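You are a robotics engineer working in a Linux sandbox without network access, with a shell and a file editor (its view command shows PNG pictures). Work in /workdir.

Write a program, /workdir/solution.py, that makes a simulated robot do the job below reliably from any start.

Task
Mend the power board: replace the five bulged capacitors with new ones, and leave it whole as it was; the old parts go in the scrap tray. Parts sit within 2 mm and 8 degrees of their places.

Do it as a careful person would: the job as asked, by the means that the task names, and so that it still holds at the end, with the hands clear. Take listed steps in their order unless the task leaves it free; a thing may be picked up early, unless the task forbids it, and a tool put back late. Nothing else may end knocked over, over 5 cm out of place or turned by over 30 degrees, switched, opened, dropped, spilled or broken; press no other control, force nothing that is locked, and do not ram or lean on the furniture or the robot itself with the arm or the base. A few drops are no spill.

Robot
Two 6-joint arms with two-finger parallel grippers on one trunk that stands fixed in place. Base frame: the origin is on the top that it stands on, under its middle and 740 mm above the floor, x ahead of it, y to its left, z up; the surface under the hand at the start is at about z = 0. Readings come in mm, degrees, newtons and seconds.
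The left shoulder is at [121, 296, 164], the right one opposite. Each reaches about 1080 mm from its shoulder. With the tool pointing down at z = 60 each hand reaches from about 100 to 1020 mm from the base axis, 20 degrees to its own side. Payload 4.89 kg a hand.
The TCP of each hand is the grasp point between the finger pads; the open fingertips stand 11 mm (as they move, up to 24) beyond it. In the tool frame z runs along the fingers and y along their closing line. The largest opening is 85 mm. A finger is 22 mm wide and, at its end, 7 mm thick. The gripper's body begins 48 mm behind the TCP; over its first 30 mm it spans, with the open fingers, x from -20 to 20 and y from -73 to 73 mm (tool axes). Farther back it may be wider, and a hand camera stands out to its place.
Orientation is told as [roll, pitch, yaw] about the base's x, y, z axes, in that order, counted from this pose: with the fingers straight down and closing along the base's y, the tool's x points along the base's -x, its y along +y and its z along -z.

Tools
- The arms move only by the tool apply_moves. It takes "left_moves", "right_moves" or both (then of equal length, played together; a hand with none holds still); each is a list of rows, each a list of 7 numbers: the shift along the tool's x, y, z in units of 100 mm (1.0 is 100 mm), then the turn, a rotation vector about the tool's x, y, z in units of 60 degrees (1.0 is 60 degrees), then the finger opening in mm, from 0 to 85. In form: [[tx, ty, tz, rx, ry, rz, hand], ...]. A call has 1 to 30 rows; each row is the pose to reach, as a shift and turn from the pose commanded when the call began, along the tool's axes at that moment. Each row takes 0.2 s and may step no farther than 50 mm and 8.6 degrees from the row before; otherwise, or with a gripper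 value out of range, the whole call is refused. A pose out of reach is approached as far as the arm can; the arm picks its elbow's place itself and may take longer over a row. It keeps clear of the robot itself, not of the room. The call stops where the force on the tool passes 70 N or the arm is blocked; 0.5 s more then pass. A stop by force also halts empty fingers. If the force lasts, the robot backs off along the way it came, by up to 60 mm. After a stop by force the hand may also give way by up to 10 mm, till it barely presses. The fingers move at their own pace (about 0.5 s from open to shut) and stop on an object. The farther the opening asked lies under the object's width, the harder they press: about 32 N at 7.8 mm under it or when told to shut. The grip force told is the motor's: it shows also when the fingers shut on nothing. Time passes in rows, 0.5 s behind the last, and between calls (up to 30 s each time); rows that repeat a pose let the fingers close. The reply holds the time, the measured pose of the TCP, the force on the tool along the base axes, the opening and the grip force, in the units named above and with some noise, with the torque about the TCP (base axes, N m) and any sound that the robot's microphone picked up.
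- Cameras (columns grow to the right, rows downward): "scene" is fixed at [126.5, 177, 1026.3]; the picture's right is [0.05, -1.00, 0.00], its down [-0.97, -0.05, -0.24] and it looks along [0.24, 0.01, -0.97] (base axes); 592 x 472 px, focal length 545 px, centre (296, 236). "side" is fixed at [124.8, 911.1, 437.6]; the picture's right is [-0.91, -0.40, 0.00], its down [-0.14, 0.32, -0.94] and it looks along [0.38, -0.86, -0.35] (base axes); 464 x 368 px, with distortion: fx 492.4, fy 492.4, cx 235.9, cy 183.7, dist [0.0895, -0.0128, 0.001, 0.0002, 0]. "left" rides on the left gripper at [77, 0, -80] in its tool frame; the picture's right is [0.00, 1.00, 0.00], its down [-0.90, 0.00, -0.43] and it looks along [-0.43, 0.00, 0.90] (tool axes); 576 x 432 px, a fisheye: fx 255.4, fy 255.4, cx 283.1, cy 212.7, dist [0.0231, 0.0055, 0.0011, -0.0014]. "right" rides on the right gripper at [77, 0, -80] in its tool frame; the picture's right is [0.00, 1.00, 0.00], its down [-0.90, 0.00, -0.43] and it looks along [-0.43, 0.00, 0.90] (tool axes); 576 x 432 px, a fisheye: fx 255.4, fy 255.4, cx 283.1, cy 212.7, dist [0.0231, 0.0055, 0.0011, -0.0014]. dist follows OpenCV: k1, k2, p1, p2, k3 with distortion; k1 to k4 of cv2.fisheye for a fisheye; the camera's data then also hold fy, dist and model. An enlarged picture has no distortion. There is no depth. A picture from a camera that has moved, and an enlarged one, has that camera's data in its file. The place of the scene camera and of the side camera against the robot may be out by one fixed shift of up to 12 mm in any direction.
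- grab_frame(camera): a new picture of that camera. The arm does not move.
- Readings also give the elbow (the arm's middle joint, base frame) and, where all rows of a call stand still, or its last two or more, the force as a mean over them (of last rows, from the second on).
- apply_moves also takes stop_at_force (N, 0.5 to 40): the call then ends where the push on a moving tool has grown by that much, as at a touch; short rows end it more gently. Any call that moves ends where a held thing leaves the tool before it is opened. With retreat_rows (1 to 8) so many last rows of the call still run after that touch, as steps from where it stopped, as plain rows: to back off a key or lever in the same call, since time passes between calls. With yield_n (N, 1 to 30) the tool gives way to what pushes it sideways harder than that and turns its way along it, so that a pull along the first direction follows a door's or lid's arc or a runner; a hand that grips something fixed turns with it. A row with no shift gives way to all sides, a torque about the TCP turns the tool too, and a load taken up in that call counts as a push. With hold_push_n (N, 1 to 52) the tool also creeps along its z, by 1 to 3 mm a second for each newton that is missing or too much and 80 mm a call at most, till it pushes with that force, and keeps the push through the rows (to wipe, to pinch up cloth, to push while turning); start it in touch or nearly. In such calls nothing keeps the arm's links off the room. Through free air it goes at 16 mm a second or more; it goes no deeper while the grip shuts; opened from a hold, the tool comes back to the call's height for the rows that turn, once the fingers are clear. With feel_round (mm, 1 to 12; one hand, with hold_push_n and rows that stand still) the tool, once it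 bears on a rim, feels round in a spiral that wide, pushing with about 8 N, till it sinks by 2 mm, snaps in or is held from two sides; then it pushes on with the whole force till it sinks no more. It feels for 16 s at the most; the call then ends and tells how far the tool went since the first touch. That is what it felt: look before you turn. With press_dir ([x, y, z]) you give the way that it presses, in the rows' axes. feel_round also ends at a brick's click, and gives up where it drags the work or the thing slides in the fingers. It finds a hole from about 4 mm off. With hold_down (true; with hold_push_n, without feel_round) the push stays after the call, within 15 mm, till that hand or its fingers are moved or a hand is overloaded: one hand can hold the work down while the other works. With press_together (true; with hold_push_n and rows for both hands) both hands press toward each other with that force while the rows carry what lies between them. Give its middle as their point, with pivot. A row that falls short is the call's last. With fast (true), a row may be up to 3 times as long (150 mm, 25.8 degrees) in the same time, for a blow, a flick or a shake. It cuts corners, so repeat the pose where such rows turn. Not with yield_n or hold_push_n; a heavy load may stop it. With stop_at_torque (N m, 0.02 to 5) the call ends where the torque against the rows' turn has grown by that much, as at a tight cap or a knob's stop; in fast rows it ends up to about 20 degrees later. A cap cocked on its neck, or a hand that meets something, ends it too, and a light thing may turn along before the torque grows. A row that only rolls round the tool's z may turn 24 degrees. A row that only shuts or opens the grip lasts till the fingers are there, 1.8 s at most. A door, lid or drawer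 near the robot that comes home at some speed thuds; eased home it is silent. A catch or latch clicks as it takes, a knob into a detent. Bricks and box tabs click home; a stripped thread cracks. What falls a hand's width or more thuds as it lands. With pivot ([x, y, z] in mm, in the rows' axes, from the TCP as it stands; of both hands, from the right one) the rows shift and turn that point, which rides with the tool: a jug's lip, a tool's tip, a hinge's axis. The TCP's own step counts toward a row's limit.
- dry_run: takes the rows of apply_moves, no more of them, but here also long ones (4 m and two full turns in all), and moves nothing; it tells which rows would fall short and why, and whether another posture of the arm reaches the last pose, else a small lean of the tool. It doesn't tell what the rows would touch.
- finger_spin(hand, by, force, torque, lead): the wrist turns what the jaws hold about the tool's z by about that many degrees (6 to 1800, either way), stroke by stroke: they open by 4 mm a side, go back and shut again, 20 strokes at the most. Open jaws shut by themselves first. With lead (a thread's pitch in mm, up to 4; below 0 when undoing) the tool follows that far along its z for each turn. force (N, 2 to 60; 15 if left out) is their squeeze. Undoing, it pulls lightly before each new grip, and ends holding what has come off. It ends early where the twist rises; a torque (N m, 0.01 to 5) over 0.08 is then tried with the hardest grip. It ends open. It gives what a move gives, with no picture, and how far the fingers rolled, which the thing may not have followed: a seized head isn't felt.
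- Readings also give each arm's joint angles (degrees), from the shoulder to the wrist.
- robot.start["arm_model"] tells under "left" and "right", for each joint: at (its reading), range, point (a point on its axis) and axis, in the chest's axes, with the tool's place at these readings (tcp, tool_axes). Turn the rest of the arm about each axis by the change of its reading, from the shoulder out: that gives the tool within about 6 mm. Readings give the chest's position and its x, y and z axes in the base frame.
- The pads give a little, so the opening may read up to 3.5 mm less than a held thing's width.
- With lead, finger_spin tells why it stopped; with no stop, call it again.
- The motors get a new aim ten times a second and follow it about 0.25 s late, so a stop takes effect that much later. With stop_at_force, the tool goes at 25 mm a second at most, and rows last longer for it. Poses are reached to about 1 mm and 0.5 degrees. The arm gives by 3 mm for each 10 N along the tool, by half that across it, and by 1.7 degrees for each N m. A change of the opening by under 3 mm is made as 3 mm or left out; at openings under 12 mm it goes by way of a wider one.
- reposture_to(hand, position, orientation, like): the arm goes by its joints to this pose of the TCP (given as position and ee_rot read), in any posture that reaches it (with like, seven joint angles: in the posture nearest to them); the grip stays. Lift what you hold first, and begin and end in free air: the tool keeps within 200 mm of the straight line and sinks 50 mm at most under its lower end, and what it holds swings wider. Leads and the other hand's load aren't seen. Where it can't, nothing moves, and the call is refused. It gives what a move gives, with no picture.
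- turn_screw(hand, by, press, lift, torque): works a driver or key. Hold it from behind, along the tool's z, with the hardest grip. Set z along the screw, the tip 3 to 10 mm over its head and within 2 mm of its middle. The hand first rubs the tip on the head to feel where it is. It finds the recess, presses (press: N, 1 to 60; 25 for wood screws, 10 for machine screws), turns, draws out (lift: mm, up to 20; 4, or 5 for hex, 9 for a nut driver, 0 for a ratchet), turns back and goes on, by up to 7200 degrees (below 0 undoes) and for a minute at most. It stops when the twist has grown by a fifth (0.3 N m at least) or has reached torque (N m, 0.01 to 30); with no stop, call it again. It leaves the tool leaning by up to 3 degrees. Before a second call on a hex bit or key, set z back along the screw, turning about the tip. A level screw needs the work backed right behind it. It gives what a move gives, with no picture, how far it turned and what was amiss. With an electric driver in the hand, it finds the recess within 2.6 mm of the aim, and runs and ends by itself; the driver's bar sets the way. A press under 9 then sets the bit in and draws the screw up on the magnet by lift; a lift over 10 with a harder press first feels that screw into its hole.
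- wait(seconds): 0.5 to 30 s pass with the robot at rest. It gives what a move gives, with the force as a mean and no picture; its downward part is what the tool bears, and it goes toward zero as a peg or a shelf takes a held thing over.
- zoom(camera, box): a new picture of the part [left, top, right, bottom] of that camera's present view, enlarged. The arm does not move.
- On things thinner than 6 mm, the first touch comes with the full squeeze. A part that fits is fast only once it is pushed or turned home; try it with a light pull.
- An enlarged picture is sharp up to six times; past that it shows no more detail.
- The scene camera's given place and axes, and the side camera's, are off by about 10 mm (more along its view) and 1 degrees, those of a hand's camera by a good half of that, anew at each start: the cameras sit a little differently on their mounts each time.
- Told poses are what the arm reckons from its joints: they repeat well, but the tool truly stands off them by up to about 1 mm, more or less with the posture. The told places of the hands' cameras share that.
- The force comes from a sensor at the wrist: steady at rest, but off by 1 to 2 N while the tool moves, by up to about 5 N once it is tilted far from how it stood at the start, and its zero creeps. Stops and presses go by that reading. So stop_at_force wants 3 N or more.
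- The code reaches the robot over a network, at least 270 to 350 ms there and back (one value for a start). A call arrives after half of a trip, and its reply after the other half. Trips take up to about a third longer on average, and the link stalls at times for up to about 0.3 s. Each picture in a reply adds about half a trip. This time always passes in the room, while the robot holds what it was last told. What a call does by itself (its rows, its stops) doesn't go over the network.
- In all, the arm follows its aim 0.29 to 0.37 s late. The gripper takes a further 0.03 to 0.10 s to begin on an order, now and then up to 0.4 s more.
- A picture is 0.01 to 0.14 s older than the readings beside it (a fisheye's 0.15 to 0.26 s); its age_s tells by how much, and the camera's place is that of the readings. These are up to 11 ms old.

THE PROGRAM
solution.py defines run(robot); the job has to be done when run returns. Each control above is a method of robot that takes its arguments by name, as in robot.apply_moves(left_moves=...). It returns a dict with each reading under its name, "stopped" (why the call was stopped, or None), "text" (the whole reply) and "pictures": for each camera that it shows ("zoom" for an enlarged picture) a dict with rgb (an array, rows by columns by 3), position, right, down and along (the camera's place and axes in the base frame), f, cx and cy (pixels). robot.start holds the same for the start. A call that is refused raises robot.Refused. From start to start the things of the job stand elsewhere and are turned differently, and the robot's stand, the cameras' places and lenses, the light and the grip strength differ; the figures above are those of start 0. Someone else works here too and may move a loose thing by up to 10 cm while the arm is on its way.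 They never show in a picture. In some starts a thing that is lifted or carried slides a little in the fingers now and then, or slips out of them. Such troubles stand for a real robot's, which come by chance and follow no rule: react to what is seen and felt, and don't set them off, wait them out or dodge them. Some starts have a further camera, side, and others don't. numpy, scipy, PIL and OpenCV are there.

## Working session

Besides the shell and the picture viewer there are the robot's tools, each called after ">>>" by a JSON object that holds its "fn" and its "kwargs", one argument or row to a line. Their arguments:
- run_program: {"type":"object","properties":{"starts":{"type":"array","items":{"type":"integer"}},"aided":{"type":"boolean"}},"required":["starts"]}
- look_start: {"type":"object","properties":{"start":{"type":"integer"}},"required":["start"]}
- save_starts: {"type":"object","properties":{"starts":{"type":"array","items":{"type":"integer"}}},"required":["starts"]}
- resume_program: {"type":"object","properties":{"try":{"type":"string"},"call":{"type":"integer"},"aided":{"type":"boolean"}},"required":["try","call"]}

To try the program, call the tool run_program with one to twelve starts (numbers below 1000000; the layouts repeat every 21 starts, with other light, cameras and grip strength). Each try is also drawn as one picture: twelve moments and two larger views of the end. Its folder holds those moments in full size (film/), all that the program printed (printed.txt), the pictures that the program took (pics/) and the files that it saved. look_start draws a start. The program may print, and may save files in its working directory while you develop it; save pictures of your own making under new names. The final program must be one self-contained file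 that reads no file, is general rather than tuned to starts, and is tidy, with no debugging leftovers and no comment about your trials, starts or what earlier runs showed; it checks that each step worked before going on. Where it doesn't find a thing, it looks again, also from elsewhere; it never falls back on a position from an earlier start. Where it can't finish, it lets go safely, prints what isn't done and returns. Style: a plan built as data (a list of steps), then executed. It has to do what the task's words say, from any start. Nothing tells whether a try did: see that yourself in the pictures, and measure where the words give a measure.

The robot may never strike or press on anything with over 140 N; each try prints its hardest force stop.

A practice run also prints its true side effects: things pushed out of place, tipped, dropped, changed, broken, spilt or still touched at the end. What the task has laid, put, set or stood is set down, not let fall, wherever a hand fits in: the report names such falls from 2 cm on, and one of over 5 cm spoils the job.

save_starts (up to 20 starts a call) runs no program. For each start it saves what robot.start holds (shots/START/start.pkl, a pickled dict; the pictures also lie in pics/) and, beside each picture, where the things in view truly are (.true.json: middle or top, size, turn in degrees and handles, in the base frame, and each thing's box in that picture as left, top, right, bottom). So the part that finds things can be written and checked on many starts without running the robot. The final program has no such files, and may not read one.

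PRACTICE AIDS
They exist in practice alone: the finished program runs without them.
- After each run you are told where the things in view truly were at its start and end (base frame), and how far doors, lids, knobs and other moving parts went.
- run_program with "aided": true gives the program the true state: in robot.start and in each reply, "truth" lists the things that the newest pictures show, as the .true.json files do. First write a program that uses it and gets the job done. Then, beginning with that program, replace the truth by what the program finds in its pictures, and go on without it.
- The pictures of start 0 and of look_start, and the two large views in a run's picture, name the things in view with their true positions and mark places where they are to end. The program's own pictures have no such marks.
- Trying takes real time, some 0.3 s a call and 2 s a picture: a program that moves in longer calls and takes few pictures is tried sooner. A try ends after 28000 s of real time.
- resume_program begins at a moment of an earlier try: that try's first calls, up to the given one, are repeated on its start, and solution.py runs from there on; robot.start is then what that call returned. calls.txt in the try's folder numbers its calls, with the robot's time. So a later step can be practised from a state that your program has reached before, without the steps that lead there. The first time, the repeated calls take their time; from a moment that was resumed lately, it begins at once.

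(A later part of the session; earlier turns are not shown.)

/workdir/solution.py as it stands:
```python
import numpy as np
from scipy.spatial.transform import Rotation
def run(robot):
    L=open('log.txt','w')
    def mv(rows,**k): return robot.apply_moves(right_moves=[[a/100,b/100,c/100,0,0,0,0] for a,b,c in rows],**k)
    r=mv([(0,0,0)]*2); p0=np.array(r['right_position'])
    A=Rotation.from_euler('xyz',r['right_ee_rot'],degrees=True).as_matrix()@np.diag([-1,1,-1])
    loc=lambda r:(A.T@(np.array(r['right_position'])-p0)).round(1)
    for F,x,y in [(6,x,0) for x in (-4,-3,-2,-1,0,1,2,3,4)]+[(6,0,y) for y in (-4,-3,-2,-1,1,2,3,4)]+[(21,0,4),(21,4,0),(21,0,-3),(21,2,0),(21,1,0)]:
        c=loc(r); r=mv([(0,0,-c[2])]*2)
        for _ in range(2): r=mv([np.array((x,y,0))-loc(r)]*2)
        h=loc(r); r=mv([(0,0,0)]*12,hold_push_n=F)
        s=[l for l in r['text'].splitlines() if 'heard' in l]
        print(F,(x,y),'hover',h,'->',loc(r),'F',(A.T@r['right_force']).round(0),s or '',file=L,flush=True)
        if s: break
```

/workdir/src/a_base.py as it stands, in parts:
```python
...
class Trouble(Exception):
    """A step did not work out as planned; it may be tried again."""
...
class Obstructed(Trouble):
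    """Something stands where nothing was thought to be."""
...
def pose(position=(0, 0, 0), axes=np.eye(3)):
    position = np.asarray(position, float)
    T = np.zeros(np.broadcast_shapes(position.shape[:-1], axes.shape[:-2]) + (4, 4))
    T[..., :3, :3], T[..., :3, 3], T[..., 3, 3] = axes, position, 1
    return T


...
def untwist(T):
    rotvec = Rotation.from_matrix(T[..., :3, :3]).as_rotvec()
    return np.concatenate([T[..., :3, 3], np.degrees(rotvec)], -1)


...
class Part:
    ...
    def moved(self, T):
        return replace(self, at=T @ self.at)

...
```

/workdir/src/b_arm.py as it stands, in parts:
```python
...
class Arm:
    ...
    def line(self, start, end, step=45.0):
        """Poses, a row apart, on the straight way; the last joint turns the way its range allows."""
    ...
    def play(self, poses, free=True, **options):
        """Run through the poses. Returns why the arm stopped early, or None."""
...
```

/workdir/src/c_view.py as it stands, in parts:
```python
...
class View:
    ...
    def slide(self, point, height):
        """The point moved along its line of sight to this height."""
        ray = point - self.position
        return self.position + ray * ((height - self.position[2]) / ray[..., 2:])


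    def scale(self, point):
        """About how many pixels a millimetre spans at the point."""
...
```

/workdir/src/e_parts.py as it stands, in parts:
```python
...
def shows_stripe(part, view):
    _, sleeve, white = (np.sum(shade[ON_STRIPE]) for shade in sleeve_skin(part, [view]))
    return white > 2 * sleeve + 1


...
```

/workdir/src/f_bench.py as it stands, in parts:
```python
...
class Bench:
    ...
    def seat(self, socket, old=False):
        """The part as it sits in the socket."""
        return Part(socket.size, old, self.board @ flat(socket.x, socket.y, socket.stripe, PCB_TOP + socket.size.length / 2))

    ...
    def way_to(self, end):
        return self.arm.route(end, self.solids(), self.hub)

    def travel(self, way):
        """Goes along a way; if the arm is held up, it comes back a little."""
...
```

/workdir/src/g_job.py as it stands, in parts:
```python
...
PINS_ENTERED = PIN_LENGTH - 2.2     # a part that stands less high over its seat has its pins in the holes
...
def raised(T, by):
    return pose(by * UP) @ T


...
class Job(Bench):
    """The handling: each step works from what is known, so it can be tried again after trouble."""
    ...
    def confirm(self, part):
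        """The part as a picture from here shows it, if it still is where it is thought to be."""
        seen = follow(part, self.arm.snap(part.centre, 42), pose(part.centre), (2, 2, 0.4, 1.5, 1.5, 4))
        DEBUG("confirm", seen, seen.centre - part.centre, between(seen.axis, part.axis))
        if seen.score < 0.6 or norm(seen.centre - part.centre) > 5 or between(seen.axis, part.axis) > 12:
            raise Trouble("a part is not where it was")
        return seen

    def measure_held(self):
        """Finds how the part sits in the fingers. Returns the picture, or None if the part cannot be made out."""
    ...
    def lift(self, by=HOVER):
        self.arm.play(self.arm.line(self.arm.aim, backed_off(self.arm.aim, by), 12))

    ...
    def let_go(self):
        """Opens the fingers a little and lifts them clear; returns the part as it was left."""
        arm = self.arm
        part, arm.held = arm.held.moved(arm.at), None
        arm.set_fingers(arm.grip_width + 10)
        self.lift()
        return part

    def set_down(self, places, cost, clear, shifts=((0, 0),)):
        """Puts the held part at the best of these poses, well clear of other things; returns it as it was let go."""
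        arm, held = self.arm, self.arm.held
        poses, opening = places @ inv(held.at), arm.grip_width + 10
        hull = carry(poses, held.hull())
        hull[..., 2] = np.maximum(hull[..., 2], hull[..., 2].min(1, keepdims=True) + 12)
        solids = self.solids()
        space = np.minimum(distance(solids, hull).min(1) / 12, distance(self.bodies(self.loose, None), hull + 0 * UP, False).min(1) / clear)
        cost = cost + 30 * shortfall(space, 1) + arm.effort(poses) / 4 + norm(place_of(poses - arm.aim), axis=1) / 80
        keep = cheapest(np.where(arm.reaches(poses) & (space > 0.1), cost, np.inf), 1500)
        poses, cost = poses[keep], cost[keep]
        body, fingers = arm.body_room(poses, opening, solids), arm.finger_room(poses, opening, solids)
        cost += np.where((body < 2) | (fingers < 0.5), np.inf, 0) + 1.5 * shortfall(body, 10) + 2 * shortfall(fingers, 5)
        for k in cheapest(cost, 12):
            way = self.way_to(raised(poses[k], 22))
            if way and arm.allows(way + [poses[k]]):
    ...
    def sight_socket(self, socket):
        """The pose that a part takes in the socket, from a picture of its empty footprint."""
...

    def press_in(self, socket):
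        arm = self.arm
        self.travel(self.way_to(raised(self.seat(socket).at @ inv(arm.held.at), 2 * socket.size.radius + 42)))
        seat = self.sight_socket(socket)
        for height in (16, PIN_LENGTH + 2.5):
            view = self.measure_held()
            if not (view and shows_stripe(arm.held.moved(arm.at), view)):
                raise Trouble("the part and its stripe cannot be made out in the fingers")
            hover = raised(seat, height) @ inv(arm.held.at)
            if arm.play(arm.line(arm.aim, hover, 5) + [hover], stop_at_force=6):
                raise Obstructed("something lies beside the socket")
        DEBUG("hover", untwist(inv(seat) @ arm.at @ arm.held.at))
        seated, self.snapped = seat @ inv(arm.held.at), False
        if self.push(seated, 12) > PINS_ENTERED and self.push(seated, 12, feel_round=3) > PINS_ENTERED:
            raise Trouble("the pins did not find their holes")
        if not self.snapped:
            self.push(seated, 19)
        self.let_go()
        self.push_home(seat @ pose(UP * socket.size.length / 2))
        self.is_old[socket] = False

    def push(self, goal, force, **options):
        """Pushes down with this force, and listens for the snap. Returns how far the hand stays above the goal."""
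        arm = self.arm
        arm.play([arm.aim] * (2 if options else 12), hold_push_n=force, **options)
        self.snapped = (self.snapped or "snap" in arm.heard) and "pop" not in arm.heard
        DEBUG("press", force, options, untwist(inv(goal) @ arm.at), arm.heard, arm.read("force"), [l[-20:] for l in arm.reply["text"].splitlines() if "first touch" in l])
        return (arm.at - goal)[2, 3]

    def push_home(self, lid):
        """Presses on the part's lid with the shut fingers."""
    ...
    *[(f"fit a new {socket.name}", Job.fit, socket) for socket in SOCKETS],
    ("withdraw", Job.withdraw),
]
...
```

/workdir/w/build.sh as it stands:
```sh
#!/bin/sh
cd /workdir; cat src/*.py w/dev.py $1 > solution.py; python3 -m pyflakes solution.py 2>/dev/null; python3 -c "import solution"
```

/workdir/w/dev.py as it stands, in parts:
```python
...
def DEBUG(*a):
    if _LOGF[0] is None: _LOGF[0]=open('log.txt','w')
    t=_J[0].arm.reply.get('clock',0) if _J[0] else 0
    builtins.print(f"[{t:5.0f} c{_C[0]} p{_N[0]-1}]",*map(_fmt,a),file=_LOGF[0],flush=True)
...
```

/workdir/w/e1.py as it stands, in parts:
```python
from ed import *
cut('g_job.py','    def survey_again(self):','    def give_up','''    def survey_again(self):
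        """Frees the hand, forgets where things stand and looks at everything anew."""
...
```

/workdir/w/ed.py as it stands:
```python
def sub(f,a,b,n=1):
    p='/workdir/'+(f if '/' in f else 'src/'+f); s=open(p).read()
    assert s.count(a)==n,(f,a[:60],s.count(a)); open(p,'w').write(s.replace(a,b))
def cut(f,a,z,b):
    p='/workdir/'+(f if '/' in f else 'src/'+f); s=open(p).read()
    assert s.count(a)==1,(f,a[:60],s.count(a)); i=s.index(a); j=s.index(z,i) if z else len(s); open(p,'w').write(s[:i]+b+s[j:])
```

```bash
cd /workdir/w && cat > t.py <<'EOF'
from ed import *
cut('g_job.py','    def press_in(self, socket):','    def push(self, goal','''    def hover_over(self, seat, height):
        """Measures the held part anew and brings it in line over its seat."""
        arm, view = self.arm, self.measure_held()
        if not (view and shows_stripe(arm.held.moved(arm.at), view)):
            raise Trouble("the part and its stripe cannot be made out in the fingers")
        hover = raised(seat, height) @ inv(arm.held.at)
        if arm.play(arm.line(arm.aim, hover, 5) + [hover], stop_at_force=6):
            raise Obstructed("something lies beside the socket")
        DEBUG("hover", untwist(inv(seat) @ arm.at @ arm.held.at))

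    def press_in(self, socket):
        """Pushes the pins into their holes, feeling for them if a straight push misses, and then presses the lid."""
        arm = self.arm
        self.travel(self.way_to(raised(self.seat(socket).at @ inv(arm.held.at), 2 * socket.size.radius + 42)))
        seat, self.snapped = self.sight_socket(socket), False
        self.hover_over(seat, 16)
        for options in ({}, {"feel_round": 3}):
            self.hover_over(seat, PIN_LENGTH + 2.5)
            if self.push(seat @ inv(arm.held.at), 19, **options) < PINS_ENTERED or self.snapped:
                break
            self.lift(6)
        else:
            raise Trouble("the pins did not find their holes")
        part = self.let_go()
        if not self.snapped:
            self.confirm(part)
        self.push_home(seat @ pose(UP * socket.size.length / 2))
        self.is_old[socket] = False

''')
sub('g_job.py','''    ("withdraw", Job.withdraw),''','''    *[(f"check the new {socket.name} once more", Job.fit, socket) for socket in SOCKETS[:-1]],
    ("withdraw", Job.withdraw),''')
sub('g_job.py','hull + 0 * UP','hull')
sub('c_view.py','''ray[..., 2:])


    def scale''','''ray[..., 2:])

    def scale''')
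EOF
python3 t.py && cd .. && sh w/build.sh
```

```text
(no output)
```

>>> {"fn": "run_program", "kwargs": {
  "starts": [24,29,30,35,36,37,40,41],
  "aided": true
}}

```text
start 24: the program ran to its end; ended at 1084 s after 577 calls; force stops 0; side effects: none; picture: runs/029_start24/film.png
truly, at the start (base frame, mm): new capacitor middle [513.0, -23.0, 15.0], turned 0.0 degrees; new capacitor middle [288.0, 202.0, 22.0], turned -7.0 degrees; new capacitor middle [259.0, 121.0, 15.0], turned 142.0 degrees; new capacitor middle [238.0, 243.0, 15.0], turned 101.0 degrees; new capacitor middle [295.0, 282.0, 15.0], turned -4.0 degrees; bulged capacitor middle [382.0, 8.0, 35.0], turned -90.0 degrees; bulged capacitor middle [322.0, 8.0, 35.0], turned -90.0 degrees; bulged capacitor middle [390.0, -52.0, 30.0], turned -90.0 degrees; bulged capacitor middle [342.0, -52.0, 30.0], turned -90.0 degrees; bulged capacitor middle [312.0, -98.0, 30.0], turned -90.0 degrees; scrap top [350.0, -236.0, 8.0], turned -90.0 degrees; recap leaflet middle [625.0, -28.0, 133.0], turned -89.0 degrees; scrap tray middle [350.0, -236.0, 17.0], turned -90.0 degrees; power board middle [350.0, -14.0, 37.0], turned -90.0 degrees; recap kit mat middle [350.0, -14.0, 6.0], turned -90.0 degrees
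truly, at the end (base frame, mm): new capacitor middle [323.0, 9.0, 35.0], turned -90.0 degrees; new capacitor middle [383.0, 9.0, 35.0], turned -90.0 degrees; new capacitor middle [343.0, -51.0, 30.0], turned -90.0 degrees; new capacitor middle [391.0, -51.0, 30.0], turned -90.0 degrees; new capacitor middle [313.0, -97.0, 30.0], turned -90.0 degrees; bulged capacitor middle [413.0, -273.0, 23.0], turned -179.0 degrees; bulged capacitor middle [380.0, -235.0, 23.0], turned -180.0 degrees; bulged capacitor middle [306.0, -275.0, 19.0], turned -179.0 degrees; bulged capacitor middle [333.0, -220.0, 19.0], turned -149.0 degrees; bulged capacitor middle [286.0, -228.0, 19.0], turned -150.0 degrees; scrap top [354.0, -237.0, 8.0], turned -90.0 degrees; power board middle [351.0, -13.0, 37.0], turned -90.0 degrees; recap kit mat middle [350.0, -14.0, 6.0], turned -90.0 degrees; recap leaflet middle [625.0, -28.0, 133.0], turned -89.0 degrees; scrap tray middle [354.0, -237.0, 17.0], turned -90.0 degrees
fit a new C1: the part slipped out of the fingers
fit a new C2: the part slipped out of the fingers
fit a new C3: the part slipped out of the fingers
fit a new C3: a part is not where it was
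All five capacitors are replaced.
END clock 1083.4 cpu 104 calls 577 pics 136

start 29: the program ran to its end; ended at 863 s after 460 calls; force stops 0; side effects: none; picture: runs/029_start29/film.png
truly, at the start (base frame, mm): new capacitor middle [427.0, 236.0, 19.0], turned -23.0 degrees; new capacitor middle [398.0, 411.0, 23.0], turned 106.0 degrees; new capacitor middle [135.0, 265.0, 11.0], turned 118.0 degrees; new capacitor middle [232.0, 454.0, 11.0], turned -68.0 degrees; new capacitor middle [186.0, 298.0, 15.0], turned 32.0 degrees; bulged capacitor middle [332.0, 108.0, 35.0], turned -90.0 degrees; bulged capacitor middle [272.0, 108.0, 35.0], turned -90.0 degrees; bulged capacitor middle [340.0, 48.0, 30.0], turned -90.0 degrees; bulged capacitor middle [292.0, 48.0, 30.0], turned -90.0 degrees; bulged capacitor middle [262.0, 2.0, 30.0], turned -90.0 degrees; scrap top [300.0, -136.0, 8.0], turned -90.0 degrees; recap leaflet middle [573.0, 71.0, 133.0], turned -90.0 degrees; power board middle [300.0, 86.0, 37.0], turned -90.0 degrees; recap kit mat middle [300.0, 86.0, 6.0], turned -90.0 degrees; microfibre cloth middle [285.0, 562.0, 15.0], its own corners [[369.0, 530.0, 9.0], [307.0, 585.0, 1.0], [165.0, 610.0, 1.0], [307.0, 459.0, 1.0]], 26% lying open; scrap tray middle [300.0, -136.0, 17.0], turned -90.0 degrees
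truly, at the end (base frame, mm): new capacitor middle [273.0, 109.0, 35.0], turned -90.0 degrees; new capacitor middle [333.0, 109.0, 35.0], turned -90.0 degrees; new capacitor middle [341.0, 49.0, 30.0], turned -90.0 degrees; new capacitor middle [263.0, 3.0, 30.0], turned -90.0 degrees; new capacitor middle [293.0, 49.0, 30.0], turned -90.0 degrees; bulged capacitor middle [278.0, -137.0, 23.0], turned -150.0 degrees; bulged capacitor middle [353.0, -160.0, 23.0], turned 30.0 degrees; bulged capacitor middle [323.0, -98.0, 19.0], turned -120.0 degrees; bulged capacitor middle [252.0, -97.0, 19.0], turned -120.0 degrees; bulged capacitor middle [239.0, -174.0, 19.0], turned -60.0 degrees; scrap top [300.0, -135.0, 8.0], turned -90.0 degrees; power board middle [301.0, 87.0, 37.0], turned -90.0 degrees; recap kit mat middle [300.0, 87.0, 6.0], turned -90.0 degrees; recap leaflet middle [573.0, 71.0, 133.0], turned -90.0 degrees; scrap tray middle [300.0, -135.0, 17.0], turned -90.0 degrees
fit a new C5: a part is not where it was
All five capacitors are replaced.
END clock 863.3 cpu 85 calls 460 pics 104

start 30: the program ran to its end; ended at 1050 s after 576 calls; force stops 0; side effects: none; picture: runs/029_start30/film.png
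truly, at the start (base frame, mm): new capacitor middle [452.0, 142.0, 19.0], turned 83.0 degrees; new capacitor middle [179.0, 321.0, 15.0], turned -59.0 degrees; new capacitor middle [190.0, 196.0, 11.0], turned 72.0 degrees; new capacitor middle [218.0, 320.0, 15.0], turned -38.0 degrees; new capacitor middle [310.0, 298.0, 22.0], turned -89.0 degrees; bulged capacitor middle [382.0, 58.0, 35.0], turned -90.0 degrees; bulged capacitor middle [322.0, 58.0, 35.0], turned -90.0 degrees; bulged capacitor middle [390.0, -2.0, 30.0], turned -90.0 degrees; bulged capacitor middle [342.0, -2.0, 30.0], turned -90.0 degrees; bulged capacitor middle [312.0, -48.0, 30.0], turned -90.0 degrees; scrap top [350.0, -186.0, 8.0], turned -90.0 degrees; recap leaflet middle [639.0, 60.0, 133.0], turned -90.0 degrees; microfibre cloth middle [335.0, 512.0, 15.0], its own corners [[419.0, 480.0, 9.0], [357.0, 535.0, 1.0], [215.0, 560.0, 1.0], [357.0, 409.0, 1.0]], 26% lying open; power board middle [350.0, 36.0, 37.0], turned -90.0 degrees; recap kit mat middle [350.0, 36.0, 6.0], turned -90.0 degrees; scrap tray middle [350.0, -186.0, 17.0], turned -90.0 degrees
truly, at the end (base frame, mm): new capacitor middle [383.0, 60.0, 35.0], turned -90.0 degrees; new capacitor middle [323.0, 59.0, 35.0], turned -90.0 degrees; new capacitor middle [392.0, -1.0, 30.0], turned -90.0 degrees; new capacitor middle [314.0, -47.0, 30.0], turned -90.0 degrees; new capacitor middle [343.0, -1.0, 30.0], turned -90.0 degrees; bulged capacitor middle [332.0, -187.0, 23.0], turned -150.0 degrees; bulged capacitor middle [398.0, -201.0, 23.0], turned 30.0 degrees; bulged capacitor middle [303.0, -150.0, 19.0], turned -120.0 degrees; bulged capacitor middle [371.0, -152.0, 19.0], turned -120.0 degrees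; bulged capacitor middle [291.0, -209.0, 19.0], turned -150.0 degrees; scrap top [351.0, -185.0, 8.0], turned -90.0 degrees; power board middle [351.0, 37.0, 37.0], turned -90.0 degrees; recap kit mat middle [351.0, 37.0, 6.0], turned -90.0 degrees; scrap tray middle [351.0, -185.0, 17.0], turned -90.0 degrees; recap leaflet middle [639.0, 60.0, 133.0], turned -90.0 degrees
fit a new C1: the pins did not find their holes
fit a new C1: a part is not where it was
All five capacitors are replaced.
END clock 1049.7 cpu 106 calls 576 pics 142

start 35: the program ran to its end; ended at 877 s after 473 calls; force stops 0; side effects: none; picture: runs/029_start35/film.png
truly, at the start (base frame, mm): new capacitor middle [374.0, 193.0, 19.0], turned -63.0 degrees; new capacitor middle [314.0, 330.0, 15.0], turned 179.0 degrees; new capacitor middle [516.0, 252.0, 11.0], turned -86.0 degrees; new capacitor middle [284.0, 328.0, 11.0], turned -179.0 degrees; new capacitor middle [246.0, 214.0, 15.0], turned 91.0 degrees; bulged capacitor middle [382.0, 8.0, 35.0], turned -90.0 degrees; bulged capacitor middle [322.0, 8.0, 35.0], turned -90.0 degrees; bulged capacitor middle [390.0, -52.0, 30.0], turned -90.0 degrees; bulged capacitor middle [342.0, -52.0, 30.0], turned -90.0 degrees; bulged capacitor middle [312.0, -98.0, 30.0], turned -90.0 degrees; scrap top [350.0, -236.0, 8.0], turned -90.0 degrees; recap leaflet middle [634.0, -19.0, 133.0], turned -90.0 degrees; power board middle [350.0, -14.0, 37.0], turned -90.0 degrees; scrap tray middle [350.0, -236.0, 17.0], turned -90.0 degrees; recap kit mat middle [350.0, -14.0, 6.0], turned -90.0 degrees; microfibre cloth middle [335.0, 462.0, 15.0], its own corners [[419.0, 430.0, 9.0], [357.0, 485.0, 1.0], [215.0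, 510.0, 1.0], [357.0, 359.0, 1.0]], 26% lying open
truly, at the end (base frame, mm): new capacitor middle [383.0, 8.0, 35.0], turned -90.0 degrees; new capacitor middle [323.0, 9.0, 35.0], turned -90.0 degrees; new capacitor middle [343.0, -51.0, 30.0], turned -90.0 degrees; new capacitor middle [313.0, -97.0, 30.0], turned -90.0 degrees; new capacitor middle [391.0, -51.0, 30.0], turned -90.0 degrees; bulged capacitor middle [344.0, -262.0, 23.0], turned -119.0 degrees; bulged capacitor middle [303.0, -226.0, 23.0], turned -60.0 degrees; bulged capacitor middle [412.0, -212.0, 19.0], turned -148.0 degrees; bulged capacitor middle [301.0, -272.0, 19.0], turned -60.0 degrees; bulged capacitor middle [413.0, -258.0, 19.0], turned -121.0 degrees; scrap top [351.0, -236.0, 8.0], turned -90.0 degrees; power board middle [351.0, -13.0, 37.0], turned -90.0 degrees; recap kit mat middle [351.0, -14.0, 6.0], turned -90.0 degrees; recap leaflet middle [634.0, -19.0, 133.0], turned -90.0 degrees; scrap tray middle [351.0, -236.0, 17.0], turned -90.0 degrees
All five capacitors are replaced.
END clock 876.6 cpu 77 calls 473 pics 105

start 36: the program ran to its end; ended at 885 s after 476 calls; force stops 0; side effects: none; picture: runs/029_start36/film.png
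truly, at the start (base frame, mm): new capacitor middle [462.0, 146.0, 22.0], turned -5.0 degrees; new capacitor middle [355.0, 388.0, 19.0], turned -175.0 degrees; new capacitor middle [421.0, 357.0, 15.0], turned 70.0 degrees; new capacitor middle [190.0, 433.0, 11.0], turned -7.0 degrees; new capacitor middle [285.0, 320.0, 22.0], turned 180.0 degrees; bulged capacitor middle [332.0, 108.0, 35.0], turned -90.0 degrees; bulged capacitor middle [272.0, 108.0, 35.0], turned -90.0 degrees; bulged capacitor middle [340.0, 48.0, 30.0], turned -90.0 degrees; bulged capacitor middle [292.0, 48.0, 30.0], turned -90.0 degrees; bulged capacitor middle [262.0, 2.0, 30.0], turned -90.0 degrees; scrap top [300.0, -136.0, 8.0], turned -90.0 degrees; recap leaflet middle [576.0, 97.0, 133.0], turned -89.0 degrees; power board middle [300.0, 86.0, 37.0], turned -90.0 degrees; recap kit mat middle [300.0, 86.0, 6.0], turned -90.0 degrees; scrap tray middle [300.0, -136.0, 17.0], turned -90.0 degrees; microfibre cloth middle [285.0, 562.0, 15.0], its own corners [[369.0, 530.0, 9.0], [307.0, 585.0, 1.0], [165.0, 610.0, 1.0], [307.0, 459.0, 1.0]], 26% lying open
truly, at the end (base frame, mm): new capacitor middle [272.0, 109.0, 35.0], turned -90.0 degrees; new capacitor middle [332.0, 109.0, 35.0], turned -90.0 degrees; new capacitor middle [293.0, 49.0, 30.0], turned -90.0 degrees; new capacitor middle [263.0, 3.0, 30.0], turned -90.0 degrees; new capacitor middle [341.0, 49.0, 30.0], turned -90.0 degrees; bulged capacitor middle [334.0, -110.0, 23.0], turned -149.0 degrees; bulged capacitor middle [285.0, -110.0, 23.0], turned -150.0 degrees; bulged capacitor middle [240.0, -113.0, 19.0], turned -150.0 degrees; bulged capacitor middle [360.0, -154.0, 19.0], turned -90.0 degrees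; bulged capacitor middle [241.0, -179.0, 19.0], turned -60.0 degrees; scrap top [300.0, -136.0, 8.0], turned -90.0 degrees; power board middle [300.0, 87.0, 37.0], turned -90.0 degrees; recap kit mat middle [300.0, 86.0, 6.0], turned -90.0 degrees; recap leaflet middle [576.0, 97.0, 133.0], turned -89.0 degrees; scrap tray middle [300.0, -136.0, 17.0], turned -90.0 degrees
All five capacitors are replaced.
END clock 884.5 cpu 93 calls 476 pics 109

start 37: the program ran to its end; ended at 827 s after 443 calls; force stops 0; side effects: none; picture: runs/029_start37/film.png
truly, at the start (base frame, mm): new capacitor middle [415.0, 119.0, 26.0], turned -177.0 degrees; new capacitor middle [426.0, 192.0, 19.0], turned 173.0 degrees; new capacitor middle [247.0, 108.0, 15.0], turned -95.0 degrees; new capacitor middle [257.0, 138.0, 18.0], turned -122.0 degrees; new capacitor middle [296.0, 105.0, 15.0], turned 15.0 degrees; bulged capacitor middle [382.0, -92.0, 35.0], turned -90.0 degrees; bulged capacitor middle [322.0, -92.0, 35.0], turned -90.0 degrees; bulged capacitor middle [390.0, -152.0, 30.0], turned -90.0 degrees; bulged capacitor middle [342.0, -152.0, 30.0], turned -90.0 degrees; bulged capacitor middle [312.0, -198.0, 30.0], turned -90.0 degrees; scrap top [350.0, -336.0, 8.0], turned -90.0 degrees; recap leaflet middle [620.0, -19.0, 133.0], turned -89.0 degrees; scrap tray middle [350.0, -336.0, 17.0], turned -90.0 degrees; power board middle [350.0, -114.0, 37.0], turned -90.0 degrees; microfibre cloth middle [335.0, 362.0, 15.0], its own corners [[419.0, 330.0, 9.0], [357.0, 385.0, 1.0], [215.0, 410.0, 1.0], [356.0, 259.0, 1.0]], 26% lying open
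truly, at the end (base frame, mm): new capacitor middle [382.0, -92.0, 35.0], turned -90.0 degrees; new capacitor middle [322.0, -92.0, 35.0], turned -90.0 degrees; new capacitor middle [343.0, -152.0, 30.0], turned -90.0 degrees; new capacitor middle [390.0, -152.0, 30.0], turned -90.0 degrees; new capacitor middle [312.0, -198.0, 30.0], turned -90.0 degrees; bulged capacitor middle [363.0, -328.0, 23.0], turned 29.0 degrees; bulged capacitor middle [322.0, -364.0, 23.0], turned -55.0 degrees; bulged capacitor middle [410.0, -312.0, 19.0], turned 30.0 degrees; bulged capacitor middle [284.0, -327.0, 19.0], turned -150.0 degrees; bulged capacitor middle [410.0, -359.0, 19.0], turned 149.0 degrees; scrap top [351.0, -336.0, 8.0], turned -90.0 degrees; power board middle [350.0, -114.0, 37.0], turned -90.0 degrees; recap kit mat middle [351.0, -114.0, 6.0], turned -90.0 degrees; recap leaflet middle [620.0, -19.0, 133.0], turned -89.0 degrees; microfibre cloth middle [335.0, 362.0, 15.0], its own corners [[419.0, 330.0, 9.0], [357.0, 385.0, 1.0], [215.0, 410.0, 1.0], [356.0, 259.0, 1.0]], 26% lying open
fit a new C3: a part is not where it was
All five capacitors are replaced.
END clock 826.5 cpu 84 calls 443 pics 99

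start 40: the program ran to its end; ended at 751 s after 396 calls; force stops 0; side effects: none; picture: runs/029_start40/film.png
truly, at the start (base frame, mm): new capacitor middle [398.0, 200.0, 19.0], turned 48.0 degrees; new capacitor middle [265.0, 158.0, 19.0], turned 125.0 degrees; new capacitor middle [513.0, 235.0, 11.0], turned -110.0 degrees; new capacitor middle [223.0, 190.0, 15.0], turned 55.0 degrees; new capacitor middle [249.0, 242.0, 15.0], turned 70.0 degrees; bulged capacitor middle [382.0, 8.0, 35.0], turned -90.0 degrees; bulged capacitor middle [322.0, 8.0, 35.0], turned -90.0 degrees; bulged capacitor middle [390.0, -52.0, 30.0], turned -90.0 degrees; bulged capacitor middle [342.0, -52.0, 30.0], turned -90.0 degrees; bulged capacitor middle [312.0, -98.0, 30.0], turned -90.0 degrees; scrap top [350.0, -236.0, 8.0], turned -90.0 degrees; recap leaflet middle [622.0, -49.0, 133.0], turned -93.0 degrees; microfibre cloth middle [335.0, 462.0, 15.0], its own corners [[419.0, 430.0, 9.0], [357.0, 485.0, 1.0], [215.0, 510.0, 1.0], [357.0, 359.0, 1.0]], 26% lying open; scrap tray middle [350.0, -236.0, 17.0], turned -90.0 degrees; power board middle [350.0, -14.0, 37.0], turned -90.0 degrees; recap kit mat middle [350.0, -14.0, 6.0], turned -90.0 degrees
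truly, at the end (base frame, mm): new capacitor middle [322.0, 8.0, 35.0], turned -90.0 degrees; new capacitor middle [382.0, 8.0, 35.0], turned -90.0 degrees; new capacitor middle [343.0, -52.0, 30.0], turned -90.0 degrees; new capacitor middle [312.0, -98.0, 30.0], turned -90.0 degrees; new capacitor middle [391.0, -52.0, 30.0], turned -90.0 degrees; bulged capacitor middle [340.0, -204.0, 23.0], turned -180.0 degrees; bulged capacitor middle [399.0, -226.0, 23.0], turned 60.0 degrees; bulged capacitor middle [291.0, -211.0, 19.0], turned -32.0 degrees; bulged capacitor middle [399.0, -274.0, 19.0], turned 60.0 degrees; bulged capacitor middle [300.0, -274.0, 19.0], turned 120.0 degrees; scrap top [350.0, -236.0, 8.0], turned -90.0 degrees; power board middle [350.0, -14.0, 37.0], turned -90.0 degrees; recap kit mat middle [350.0, -14.0, 6.0], turned -90.0 degrees; recap leaflet middle [622.0, -49.0, 133.0], turned -93.0 degrees; scrap tray middle [350.0, -236.0, 17.0], turned -90.0 degrees
All five capacitors are replaced.
END clock 750.7 cpu 72 calls 396 pics 91

start 41: the program ran to its end; ended at 1078 s after 627 calls; force stops 0; side effects: none; picture: runs/029_start41/film.png
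truly, at the start (base frame, mm): new capacitor middle [463.0, 261.0, 19.0], turned 87.0 degrees; new capacitor middle [440.0, 384.0, 19.0], turned 77.0 degrees; new capacitor middle [251.0, 273.0, 15.0], turned 142.0 degrees; new capacitor middle [251.0, 384.0, 15.0], turned -117.0 degrees; new capacitor middle [289.0, 447.0, 11.0], turned 89.0 degrees; bulged capacitor middle [382.0, 108.0, 35.0], turned -90.0 degrees; bulged capacitor middle [322.0, 108.0, 35.0], turned -90.0 degrees; bulged capacitor middle [390.0, 48.0, 30.0], turned -90.0 degrees; bulged capacitor middle [342.0, 48.0, 30.0], turned -90.0 degrees; bulged capacitor middle [312.0, 2.0, 30.0], turned -90.0 degrees; scrap top [350.0, -136.0, 8.0], turned -90.0 degrees; microfibre cloth middle [335.0, 562.0, 15.0], its own corners [[419.0, 530.0, 9.0], [357.0, 585.0, 1.0], [215.0, 610.0, 1.0], [357.0, 459.0, 1.0]], 26% lying open; power board middle [350.0, 86.0, 37.0], turned -90.0 degrees; recap kit mat middle [350.0, 86.0, 6.0], turned -90.0 degrees; recap leaflet middle [615.0, 105.0, 133.0], turned -89.0 degrees; scrap tray middle [350.0, -136.0, 17.0], turned -90.0 degrees
truly, at the end (base frame, mm): new capacitor middle [464.0, 261.0, 19.0], turned 87.0 degrees; new capacitor middle [382.0, 117.0, 39.0], turned -89.0 degrees; new capacitor middle [251.0, 273.0, 15.0], turned 157.0 degrees; new capacitor middle [251.0, 384.0, 15.0], turned -113.0 degrees; new capacitor middle [289.0, 447.0, 11.0], turned 89.0 degrees; bulged capacitor middle [340.0, -126.0, 23.0], turned 120.0 degrees; bulged capacitor middle [404.0, -160.0, 23.0], turned 30.0 degrees; bulged capacitor middle [372.0, -101.0, 19.0], turned -120.0 degrees; bulged capacitor middle [311.0, -174.0, 19.0], turned -60.0 degrees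; bulged capacitor middle [290.0, -110.0, 19.0], turned -150.0 degrees; scrap top [350.0, -136.0, 8.0], turned -90.0 degrees; power board middle [350.0, 86.0, 37.0], turned -90.0 degrees; recap kit mat middle [350.0, 86.0, 6.0], turned -90.0 degrees; scrap tray middle [350.0, -136.0, 17.0], turned -90.0 degrees; recap leaflet middle [615.0, 105.0, 133.0], turned -89.0 degrees
fit a new C1: a part is not where it was
fit a new C1: a part is not where it was
fit a new C1: a part is not where it was
fit a new C1: a part is not where it was
fit a new C1: a part is not where it was
fit a new C1: a part is not where it was
fit a new C1: a part is not where it was
fit a new C1: a part is not where it was
fit a new C1: a part is not where it was
Not done: fit a new C1; fit a new C2; fit a new C3; fit a new C4; fit a new C5; check the new C1 once more; check the new C2 once more; check the new C3 once more; check the new C4 once more; withdraw
END clock 1077.7 cpu 154 calls 627 pics 194
```

```bash
cd /workdir; grep -n "fit a new C1" runs/029_start41/log.txt | head -3; awk '/STEP fit a new C1/{f=1} f' runs/029_start41/log.txt | cut -c1-230 | head -90
```

```text
76:[  287 c164 p40] STEP fit a new C1
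79:[  306 c168 p41] PRINT fit a new C1: a part is not where it was
80:[  308 c169 p41] STEP fit a new C1
[  287 c164 p40] STEP fit a new C1
[  287 c165 p40] take <new large [437.7 384.   19. ] tilt 90.4 hd 167 sc 0.88> cost 35.02 opening 42.00 slant 35.39 lean 55.00 roll -0.00 refused 0
[  306 c168 p41] confirm <new large [439.3 384.7  19.2] tilt 90.2 hd 166 sc 0.10> [1.6  0.67 0.16] 1.44
[  306 c168 p41] PRINT fit a new C1: a part is not where it was
[  308 c169 p41] STEP fit a new C1
[  312 c172 p42] spots []
[  316 c175 p43] spots [[412. 379.  15.]]
[  330 c184 p46] found <new large [409.  374.8  18.1] tilt 90.3 hd -173 sc 0.89> [(0.89, 'l')]
[  330 c185 p46] take <new large [409.  374.8  19. ] tilt 90.3 hd -173 sc 0.89> cost 42.32 opening 42.00 slant 35.28 lean 55.00 roll -0.00 refused 0
[  340 c187 p47] confirm <new large [408.8 374.9  18.5] tilt 89.9 hd -173 sc 0.97> [-0.15  0.08 -0.47] 0.33
[  345 c189 p47] grip 29.60 30.00 41.80 [0.0, 0.6, 0.1]
[  348 c190 p47] draw False -1.10
[  349 c192 p47] set_down <new large [355.3 335.3  30.8] tilt 0.1 hd -33 sc 0.97> cost 17.48 body 24.01 fingers 18.08 slant 54.50
[  354 c194 p48] held <new large [-6.4 -0.3 26.9] tilt 125.3 hd -0 sc 0.94> [-0.73 -0.3   0.4 ] 0.39 [0.94 0.95]
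[  359 c196 p48] down [ 0.29  0.19 -0.83] [2.0, 0.9, 3.2]
[  362 c199 p49] confirm <new large [356.4 335.9  30.2] tilt 0.2 hd 113 sc 0.99> [0.77 0.42 0.27] 0.25
[  362 c200 p49] take <new large [356.4 335.9  30.2] tilt 0.2 hd 113 sc 0.99> cost 2.90 opening 42.00 slant 0.19 lean 0.00 roll -0.00 refused 0
[  370 c202 p50] confirm <new large [356.7 335.6  30.1] tilt 0.4 hd 57 sc 0.96> [ 0.28 -0.29 -0.1 ] 0.35
[  374 c204 p50] grip 29.20 30.00 41.90 [0.2, -0.3, 2.7]
[  377 c205 p50] draw False -1.50
[  384 c208 p51] socket C1 [ 0.25  0.07 -0.  ] 0.91
[  384 c209 p52] held <new large [-1.3 -0.3 24. ] tilt 179.7 hd -108 sc 0.93> [-0.88 -0.25  0.2 ] 0.06 [0.93 0.93]
[  390 c210 p52] hover [ 0.07 -0.21 16.29 -0.22  0.04 -0.07]
[  390 c211 p53] held <new large [-1.4 -0.3 24.3] tilt 179.6 hd -125 sc 0.93> [-0.12 -0.02  0.23] 0.13 [0.93 0.94]
[  392 c212 p53] hover [-0.15 -0.1   7.96 -0.25 -0.09 -0.04]
[  395 c213 p53] press 19 {} [ 0.2  -0.52 -3.36  0.35 -0.01  0.04]  [-5.5, -3.8, 18.1] []
[  396 c215 p54] held <new large [-1.6 -0.3 24.4] tilt 179.8 hd -103 sc 0.92> [-0.19 -0.    0.1 ] 0.18 [0.92 0.91]
[  399 c216 p54] hover [0.12 0.67 6.16 0.23 0.17 0.03]
[  416 c217 p54] press 19 {'feel_round': 3} [ 4.29 -2.88 -1.55 -2.27 -0.58  0.26]  [7.3, -8.4, 8.0] ['h: [-2.4, 4.2, -2.5]']
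[  420 c220 p55] confirm <new large [381.2 110.7  39.3] tilt 2.6 hd 131 sc 0.17> [ 0.55 -0.84 -0.05] 1.53
[  420 c220 p55] PRINT fit a new C1: a part is not where it was
[  425 c223 p56] walls 732.00 -528.00
[  425 c223 p56] leaflet [612.6  213.55   0.  ] -88.82 0.61
[  429 c226 p57] leaflet [615.58 100.89   0.  ] -88.61 0.92
[  448 c238 p61] adjust [350.62  85.36   0.23  -0.01  -0.   -89.85] [  1.68  -3.91 -13.55  -0.18   0.05   0.18] [9, 8, 9, 10]
[  448 c238 p61] walls 732.00 -528.00
[  448 c238 p61] leaflet [615.33 103.39   0.  ] -88.79 0.93
[  455 c242 p63] holders [[-176.7    56.      1.  ] [-176.47  -23.71    1.  ] [-250.95    6.11    1.  ] [-251.07   70.94    1.  ] [-250.95  -58.42    1.  ]]
[  460 c245 p64] spots [[469. 265.  15.] [386. 116.  15.] [253. 271.  15.]]
[  473 c254 p67] found <new large [466.8 260.2  18.8] tilt 90.2 hd -3 sc 0.90> [(0.9, 'l')]
[  486 c263 p70] found [] []
[  500 c272 p73] found <new small [254.1 271.8  14. ] tilt 88.6 hd -7 sc 0.87> [(0.87, 's')]
[  508 c275 p74] spots [[253. 385.  15.] [290. 442.  15.]]
[  520 c284 p77] found <new small [253.  385.7  14. ] tilt 90.1 hd 46 sc 0.89> [(0.89, 's'), (0.29, 's')]
[  533 c293 p80] found <new small [289.4 448.5  10.1] tilt 90.8 hd 89 sc 0.87> <new small [253.  385.4  14.4] tilt 87.5 hd 46 sc 0.65> [(0.87, 's'), (0.65, 's')]
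[  544 c296 p81] spots [[394. 110.  15.]]
[  556 c305 p84] found <new large [382.7 117.   41.9] tilt 21.8 hd 91 sc 0.93> [(0.93, 'l')]
[  556 c305 p84] STEP fit a new C1
[  556 c306 p84] take <new large [382.7 117.   42.4] tilt 21.8 hd 91 sc 0.93> cost -96.94 opening 42.00 slant 21.79 lean 0.00 roll 0.00 refused 0
[  564 c308 p85] confirm <new large [382.6 117.   41.5] tilt 21.3 hd 90 sc 0.59> [-0.06  0.05 -0.87] 0.60
[  564 c308 p85] PRINT fit a new C1: a part is not where it was
[  564 c308 p85] STEP fit a new C1
[  569 c311 p86] spots [[386. 116.  15.]]
[  581 c320 p89] found [] []
[  585 c323 p90] spots [[389. 103.  15.]]
[  596 c332 p93] found <new large [382.4 117.1  41.8] tilt 21.8 hd 92 sc 0.91> [(0.91, 'l')]
[  596 c333 p93] take <new large [382.4 117.1  42.4] tilt 21.8 hd 92 sc 0.91> cost -94.77 opening 42.00 slant 21.78 lean 0.00 roll 0.00 refused 0
[  606 c335 p94] confirm <new large [382.6 117.   41.5] tilt 21.5 hd 90 sc 0.60> [ 0.18 -0.1  -0.9 ] 0.53
[  606 c335 p94] PRINT fit a new C1: a part is not where it was
[  611 c338 p95] walls 732.00 -528.00
[  611 c338 p95] leaflet [613.   212.38   0.  ] -89.09 0.61
[  615 c341 p96] leaflet [616.2   69.05   0.  ] -88.53 0.76
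[  633 c353 p100] adjust [350.56  85.43   0.02  -0.01   0.03 -89.63] [  1.51  -4.12 -13.44  -0.2    0.15  -0.02] [9, 8, 9, 10]
[  633 c353 p100] walls 732.00 -528.00
[  633 c353 p100] leaflet [615.69 103.66   0.  ] -88.58 0.92
[  640 c357 p102] holders [[-176.14  -21.37    1.  ] [-250.71  -55.86    1.  ] [-176.3    58.19    1.  ] [-250.32   73.08    1.  ] [-250.63    8.77    1.  ]]
[  644 c360 p103] spots [[468. 266.  15.] [385. 117.  15.] [250. 271.  15.]]
[  658 c369 p106] found <new large [466.6 260.3  18.7] tilt 90.2 hd -3 sc 0.90> [(0.9, 'l')]
[  670 c378 p109] found [] []
[  684 c387 p112] found <new small [254.1 271.8  14. ] tilt 89.7 hd -7 sc 0.87> [(0.87, 's')]
[  692 c390 p113] spots [[254. 385.  15.] [289. 448.  15.]]
[  703 c399 p116] found <new small [253.1 385.4  13.9] tilt 90.1 hd 46 sc 0.86> <new small [289.7 448.8   9.6] tilt 90.3 hd 89 sc 0.64> [(0.86, 's'), (0.64, 's')]
[  713 c402 p117] spots [[394. 111.  15.]]
[  724 c411 p120] found <new large [382.6 116.9  41.6] tilt 21.8 hd 92 sc 0.92> [(0.92, 'l')]
[  724 c411 p120] STEP fit a new C1
[  724 c412 p120] take <new large [382.6 116.9  42.2] tilt 21.8 hd 92 sc 0.92> cost -96.94 opening 42.00 slant 21.79 lean 0.00 roll 0.00 refused 0
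[  733 c414 p121] confirm <new large [382.7 117.1  41.5] tilt 21.4 hd 90 sc 0.59> [ 0.12  0.15 -0.66] 0.62
[  733 c414 p121] PRINT fit a new C1: a part is not where it was
[  733 c414 p121] STEP fit a new C1
[  738 c417 p122] spots [[386. 116.  15.]]
[  750 c426 p125] found [] []
[  754 c429 p126] spots [[389. 105.  15.]]
[  765 c438 p129] found <new large [382.3 117.   41.6] tilt 21.8 hd 92 sc 0.89> [(0.89, 'l')]
[  765 c439 p129] take <new large [382.3 117.   42.1] tilt 21.8 hd 92 sc 0.89> cost -94.80 opening 42.00 slant 21.77 lean 0.00 roll 0.00 refused 0
[  775 c441 p130] confirm <new large [382.7 116.8  41.4] tilt 21.7 hd 90 sc 0.60> [ 0.41 -0.19 -0.8 ] 0.55
[  775 c441 p130] PRINT fit a new C1: a part is not where it was
[  780 c444 p131] walls 736.00 -528.00
[  780 c444 p131] leaflet [611.6  229.19   0.  ] -88.69 0.58
[  784 c447 p132] leaflet [617.7   33.24   0.  ] -88.38 0.71
[  802 c459 p136] adjust [350.47  85.28  -0.52  -0.02   0.02 -89.48] [  1.35  -4.4  -13.01  -0.2    0.18  -0.17] [9, 8, 9, 10]
```

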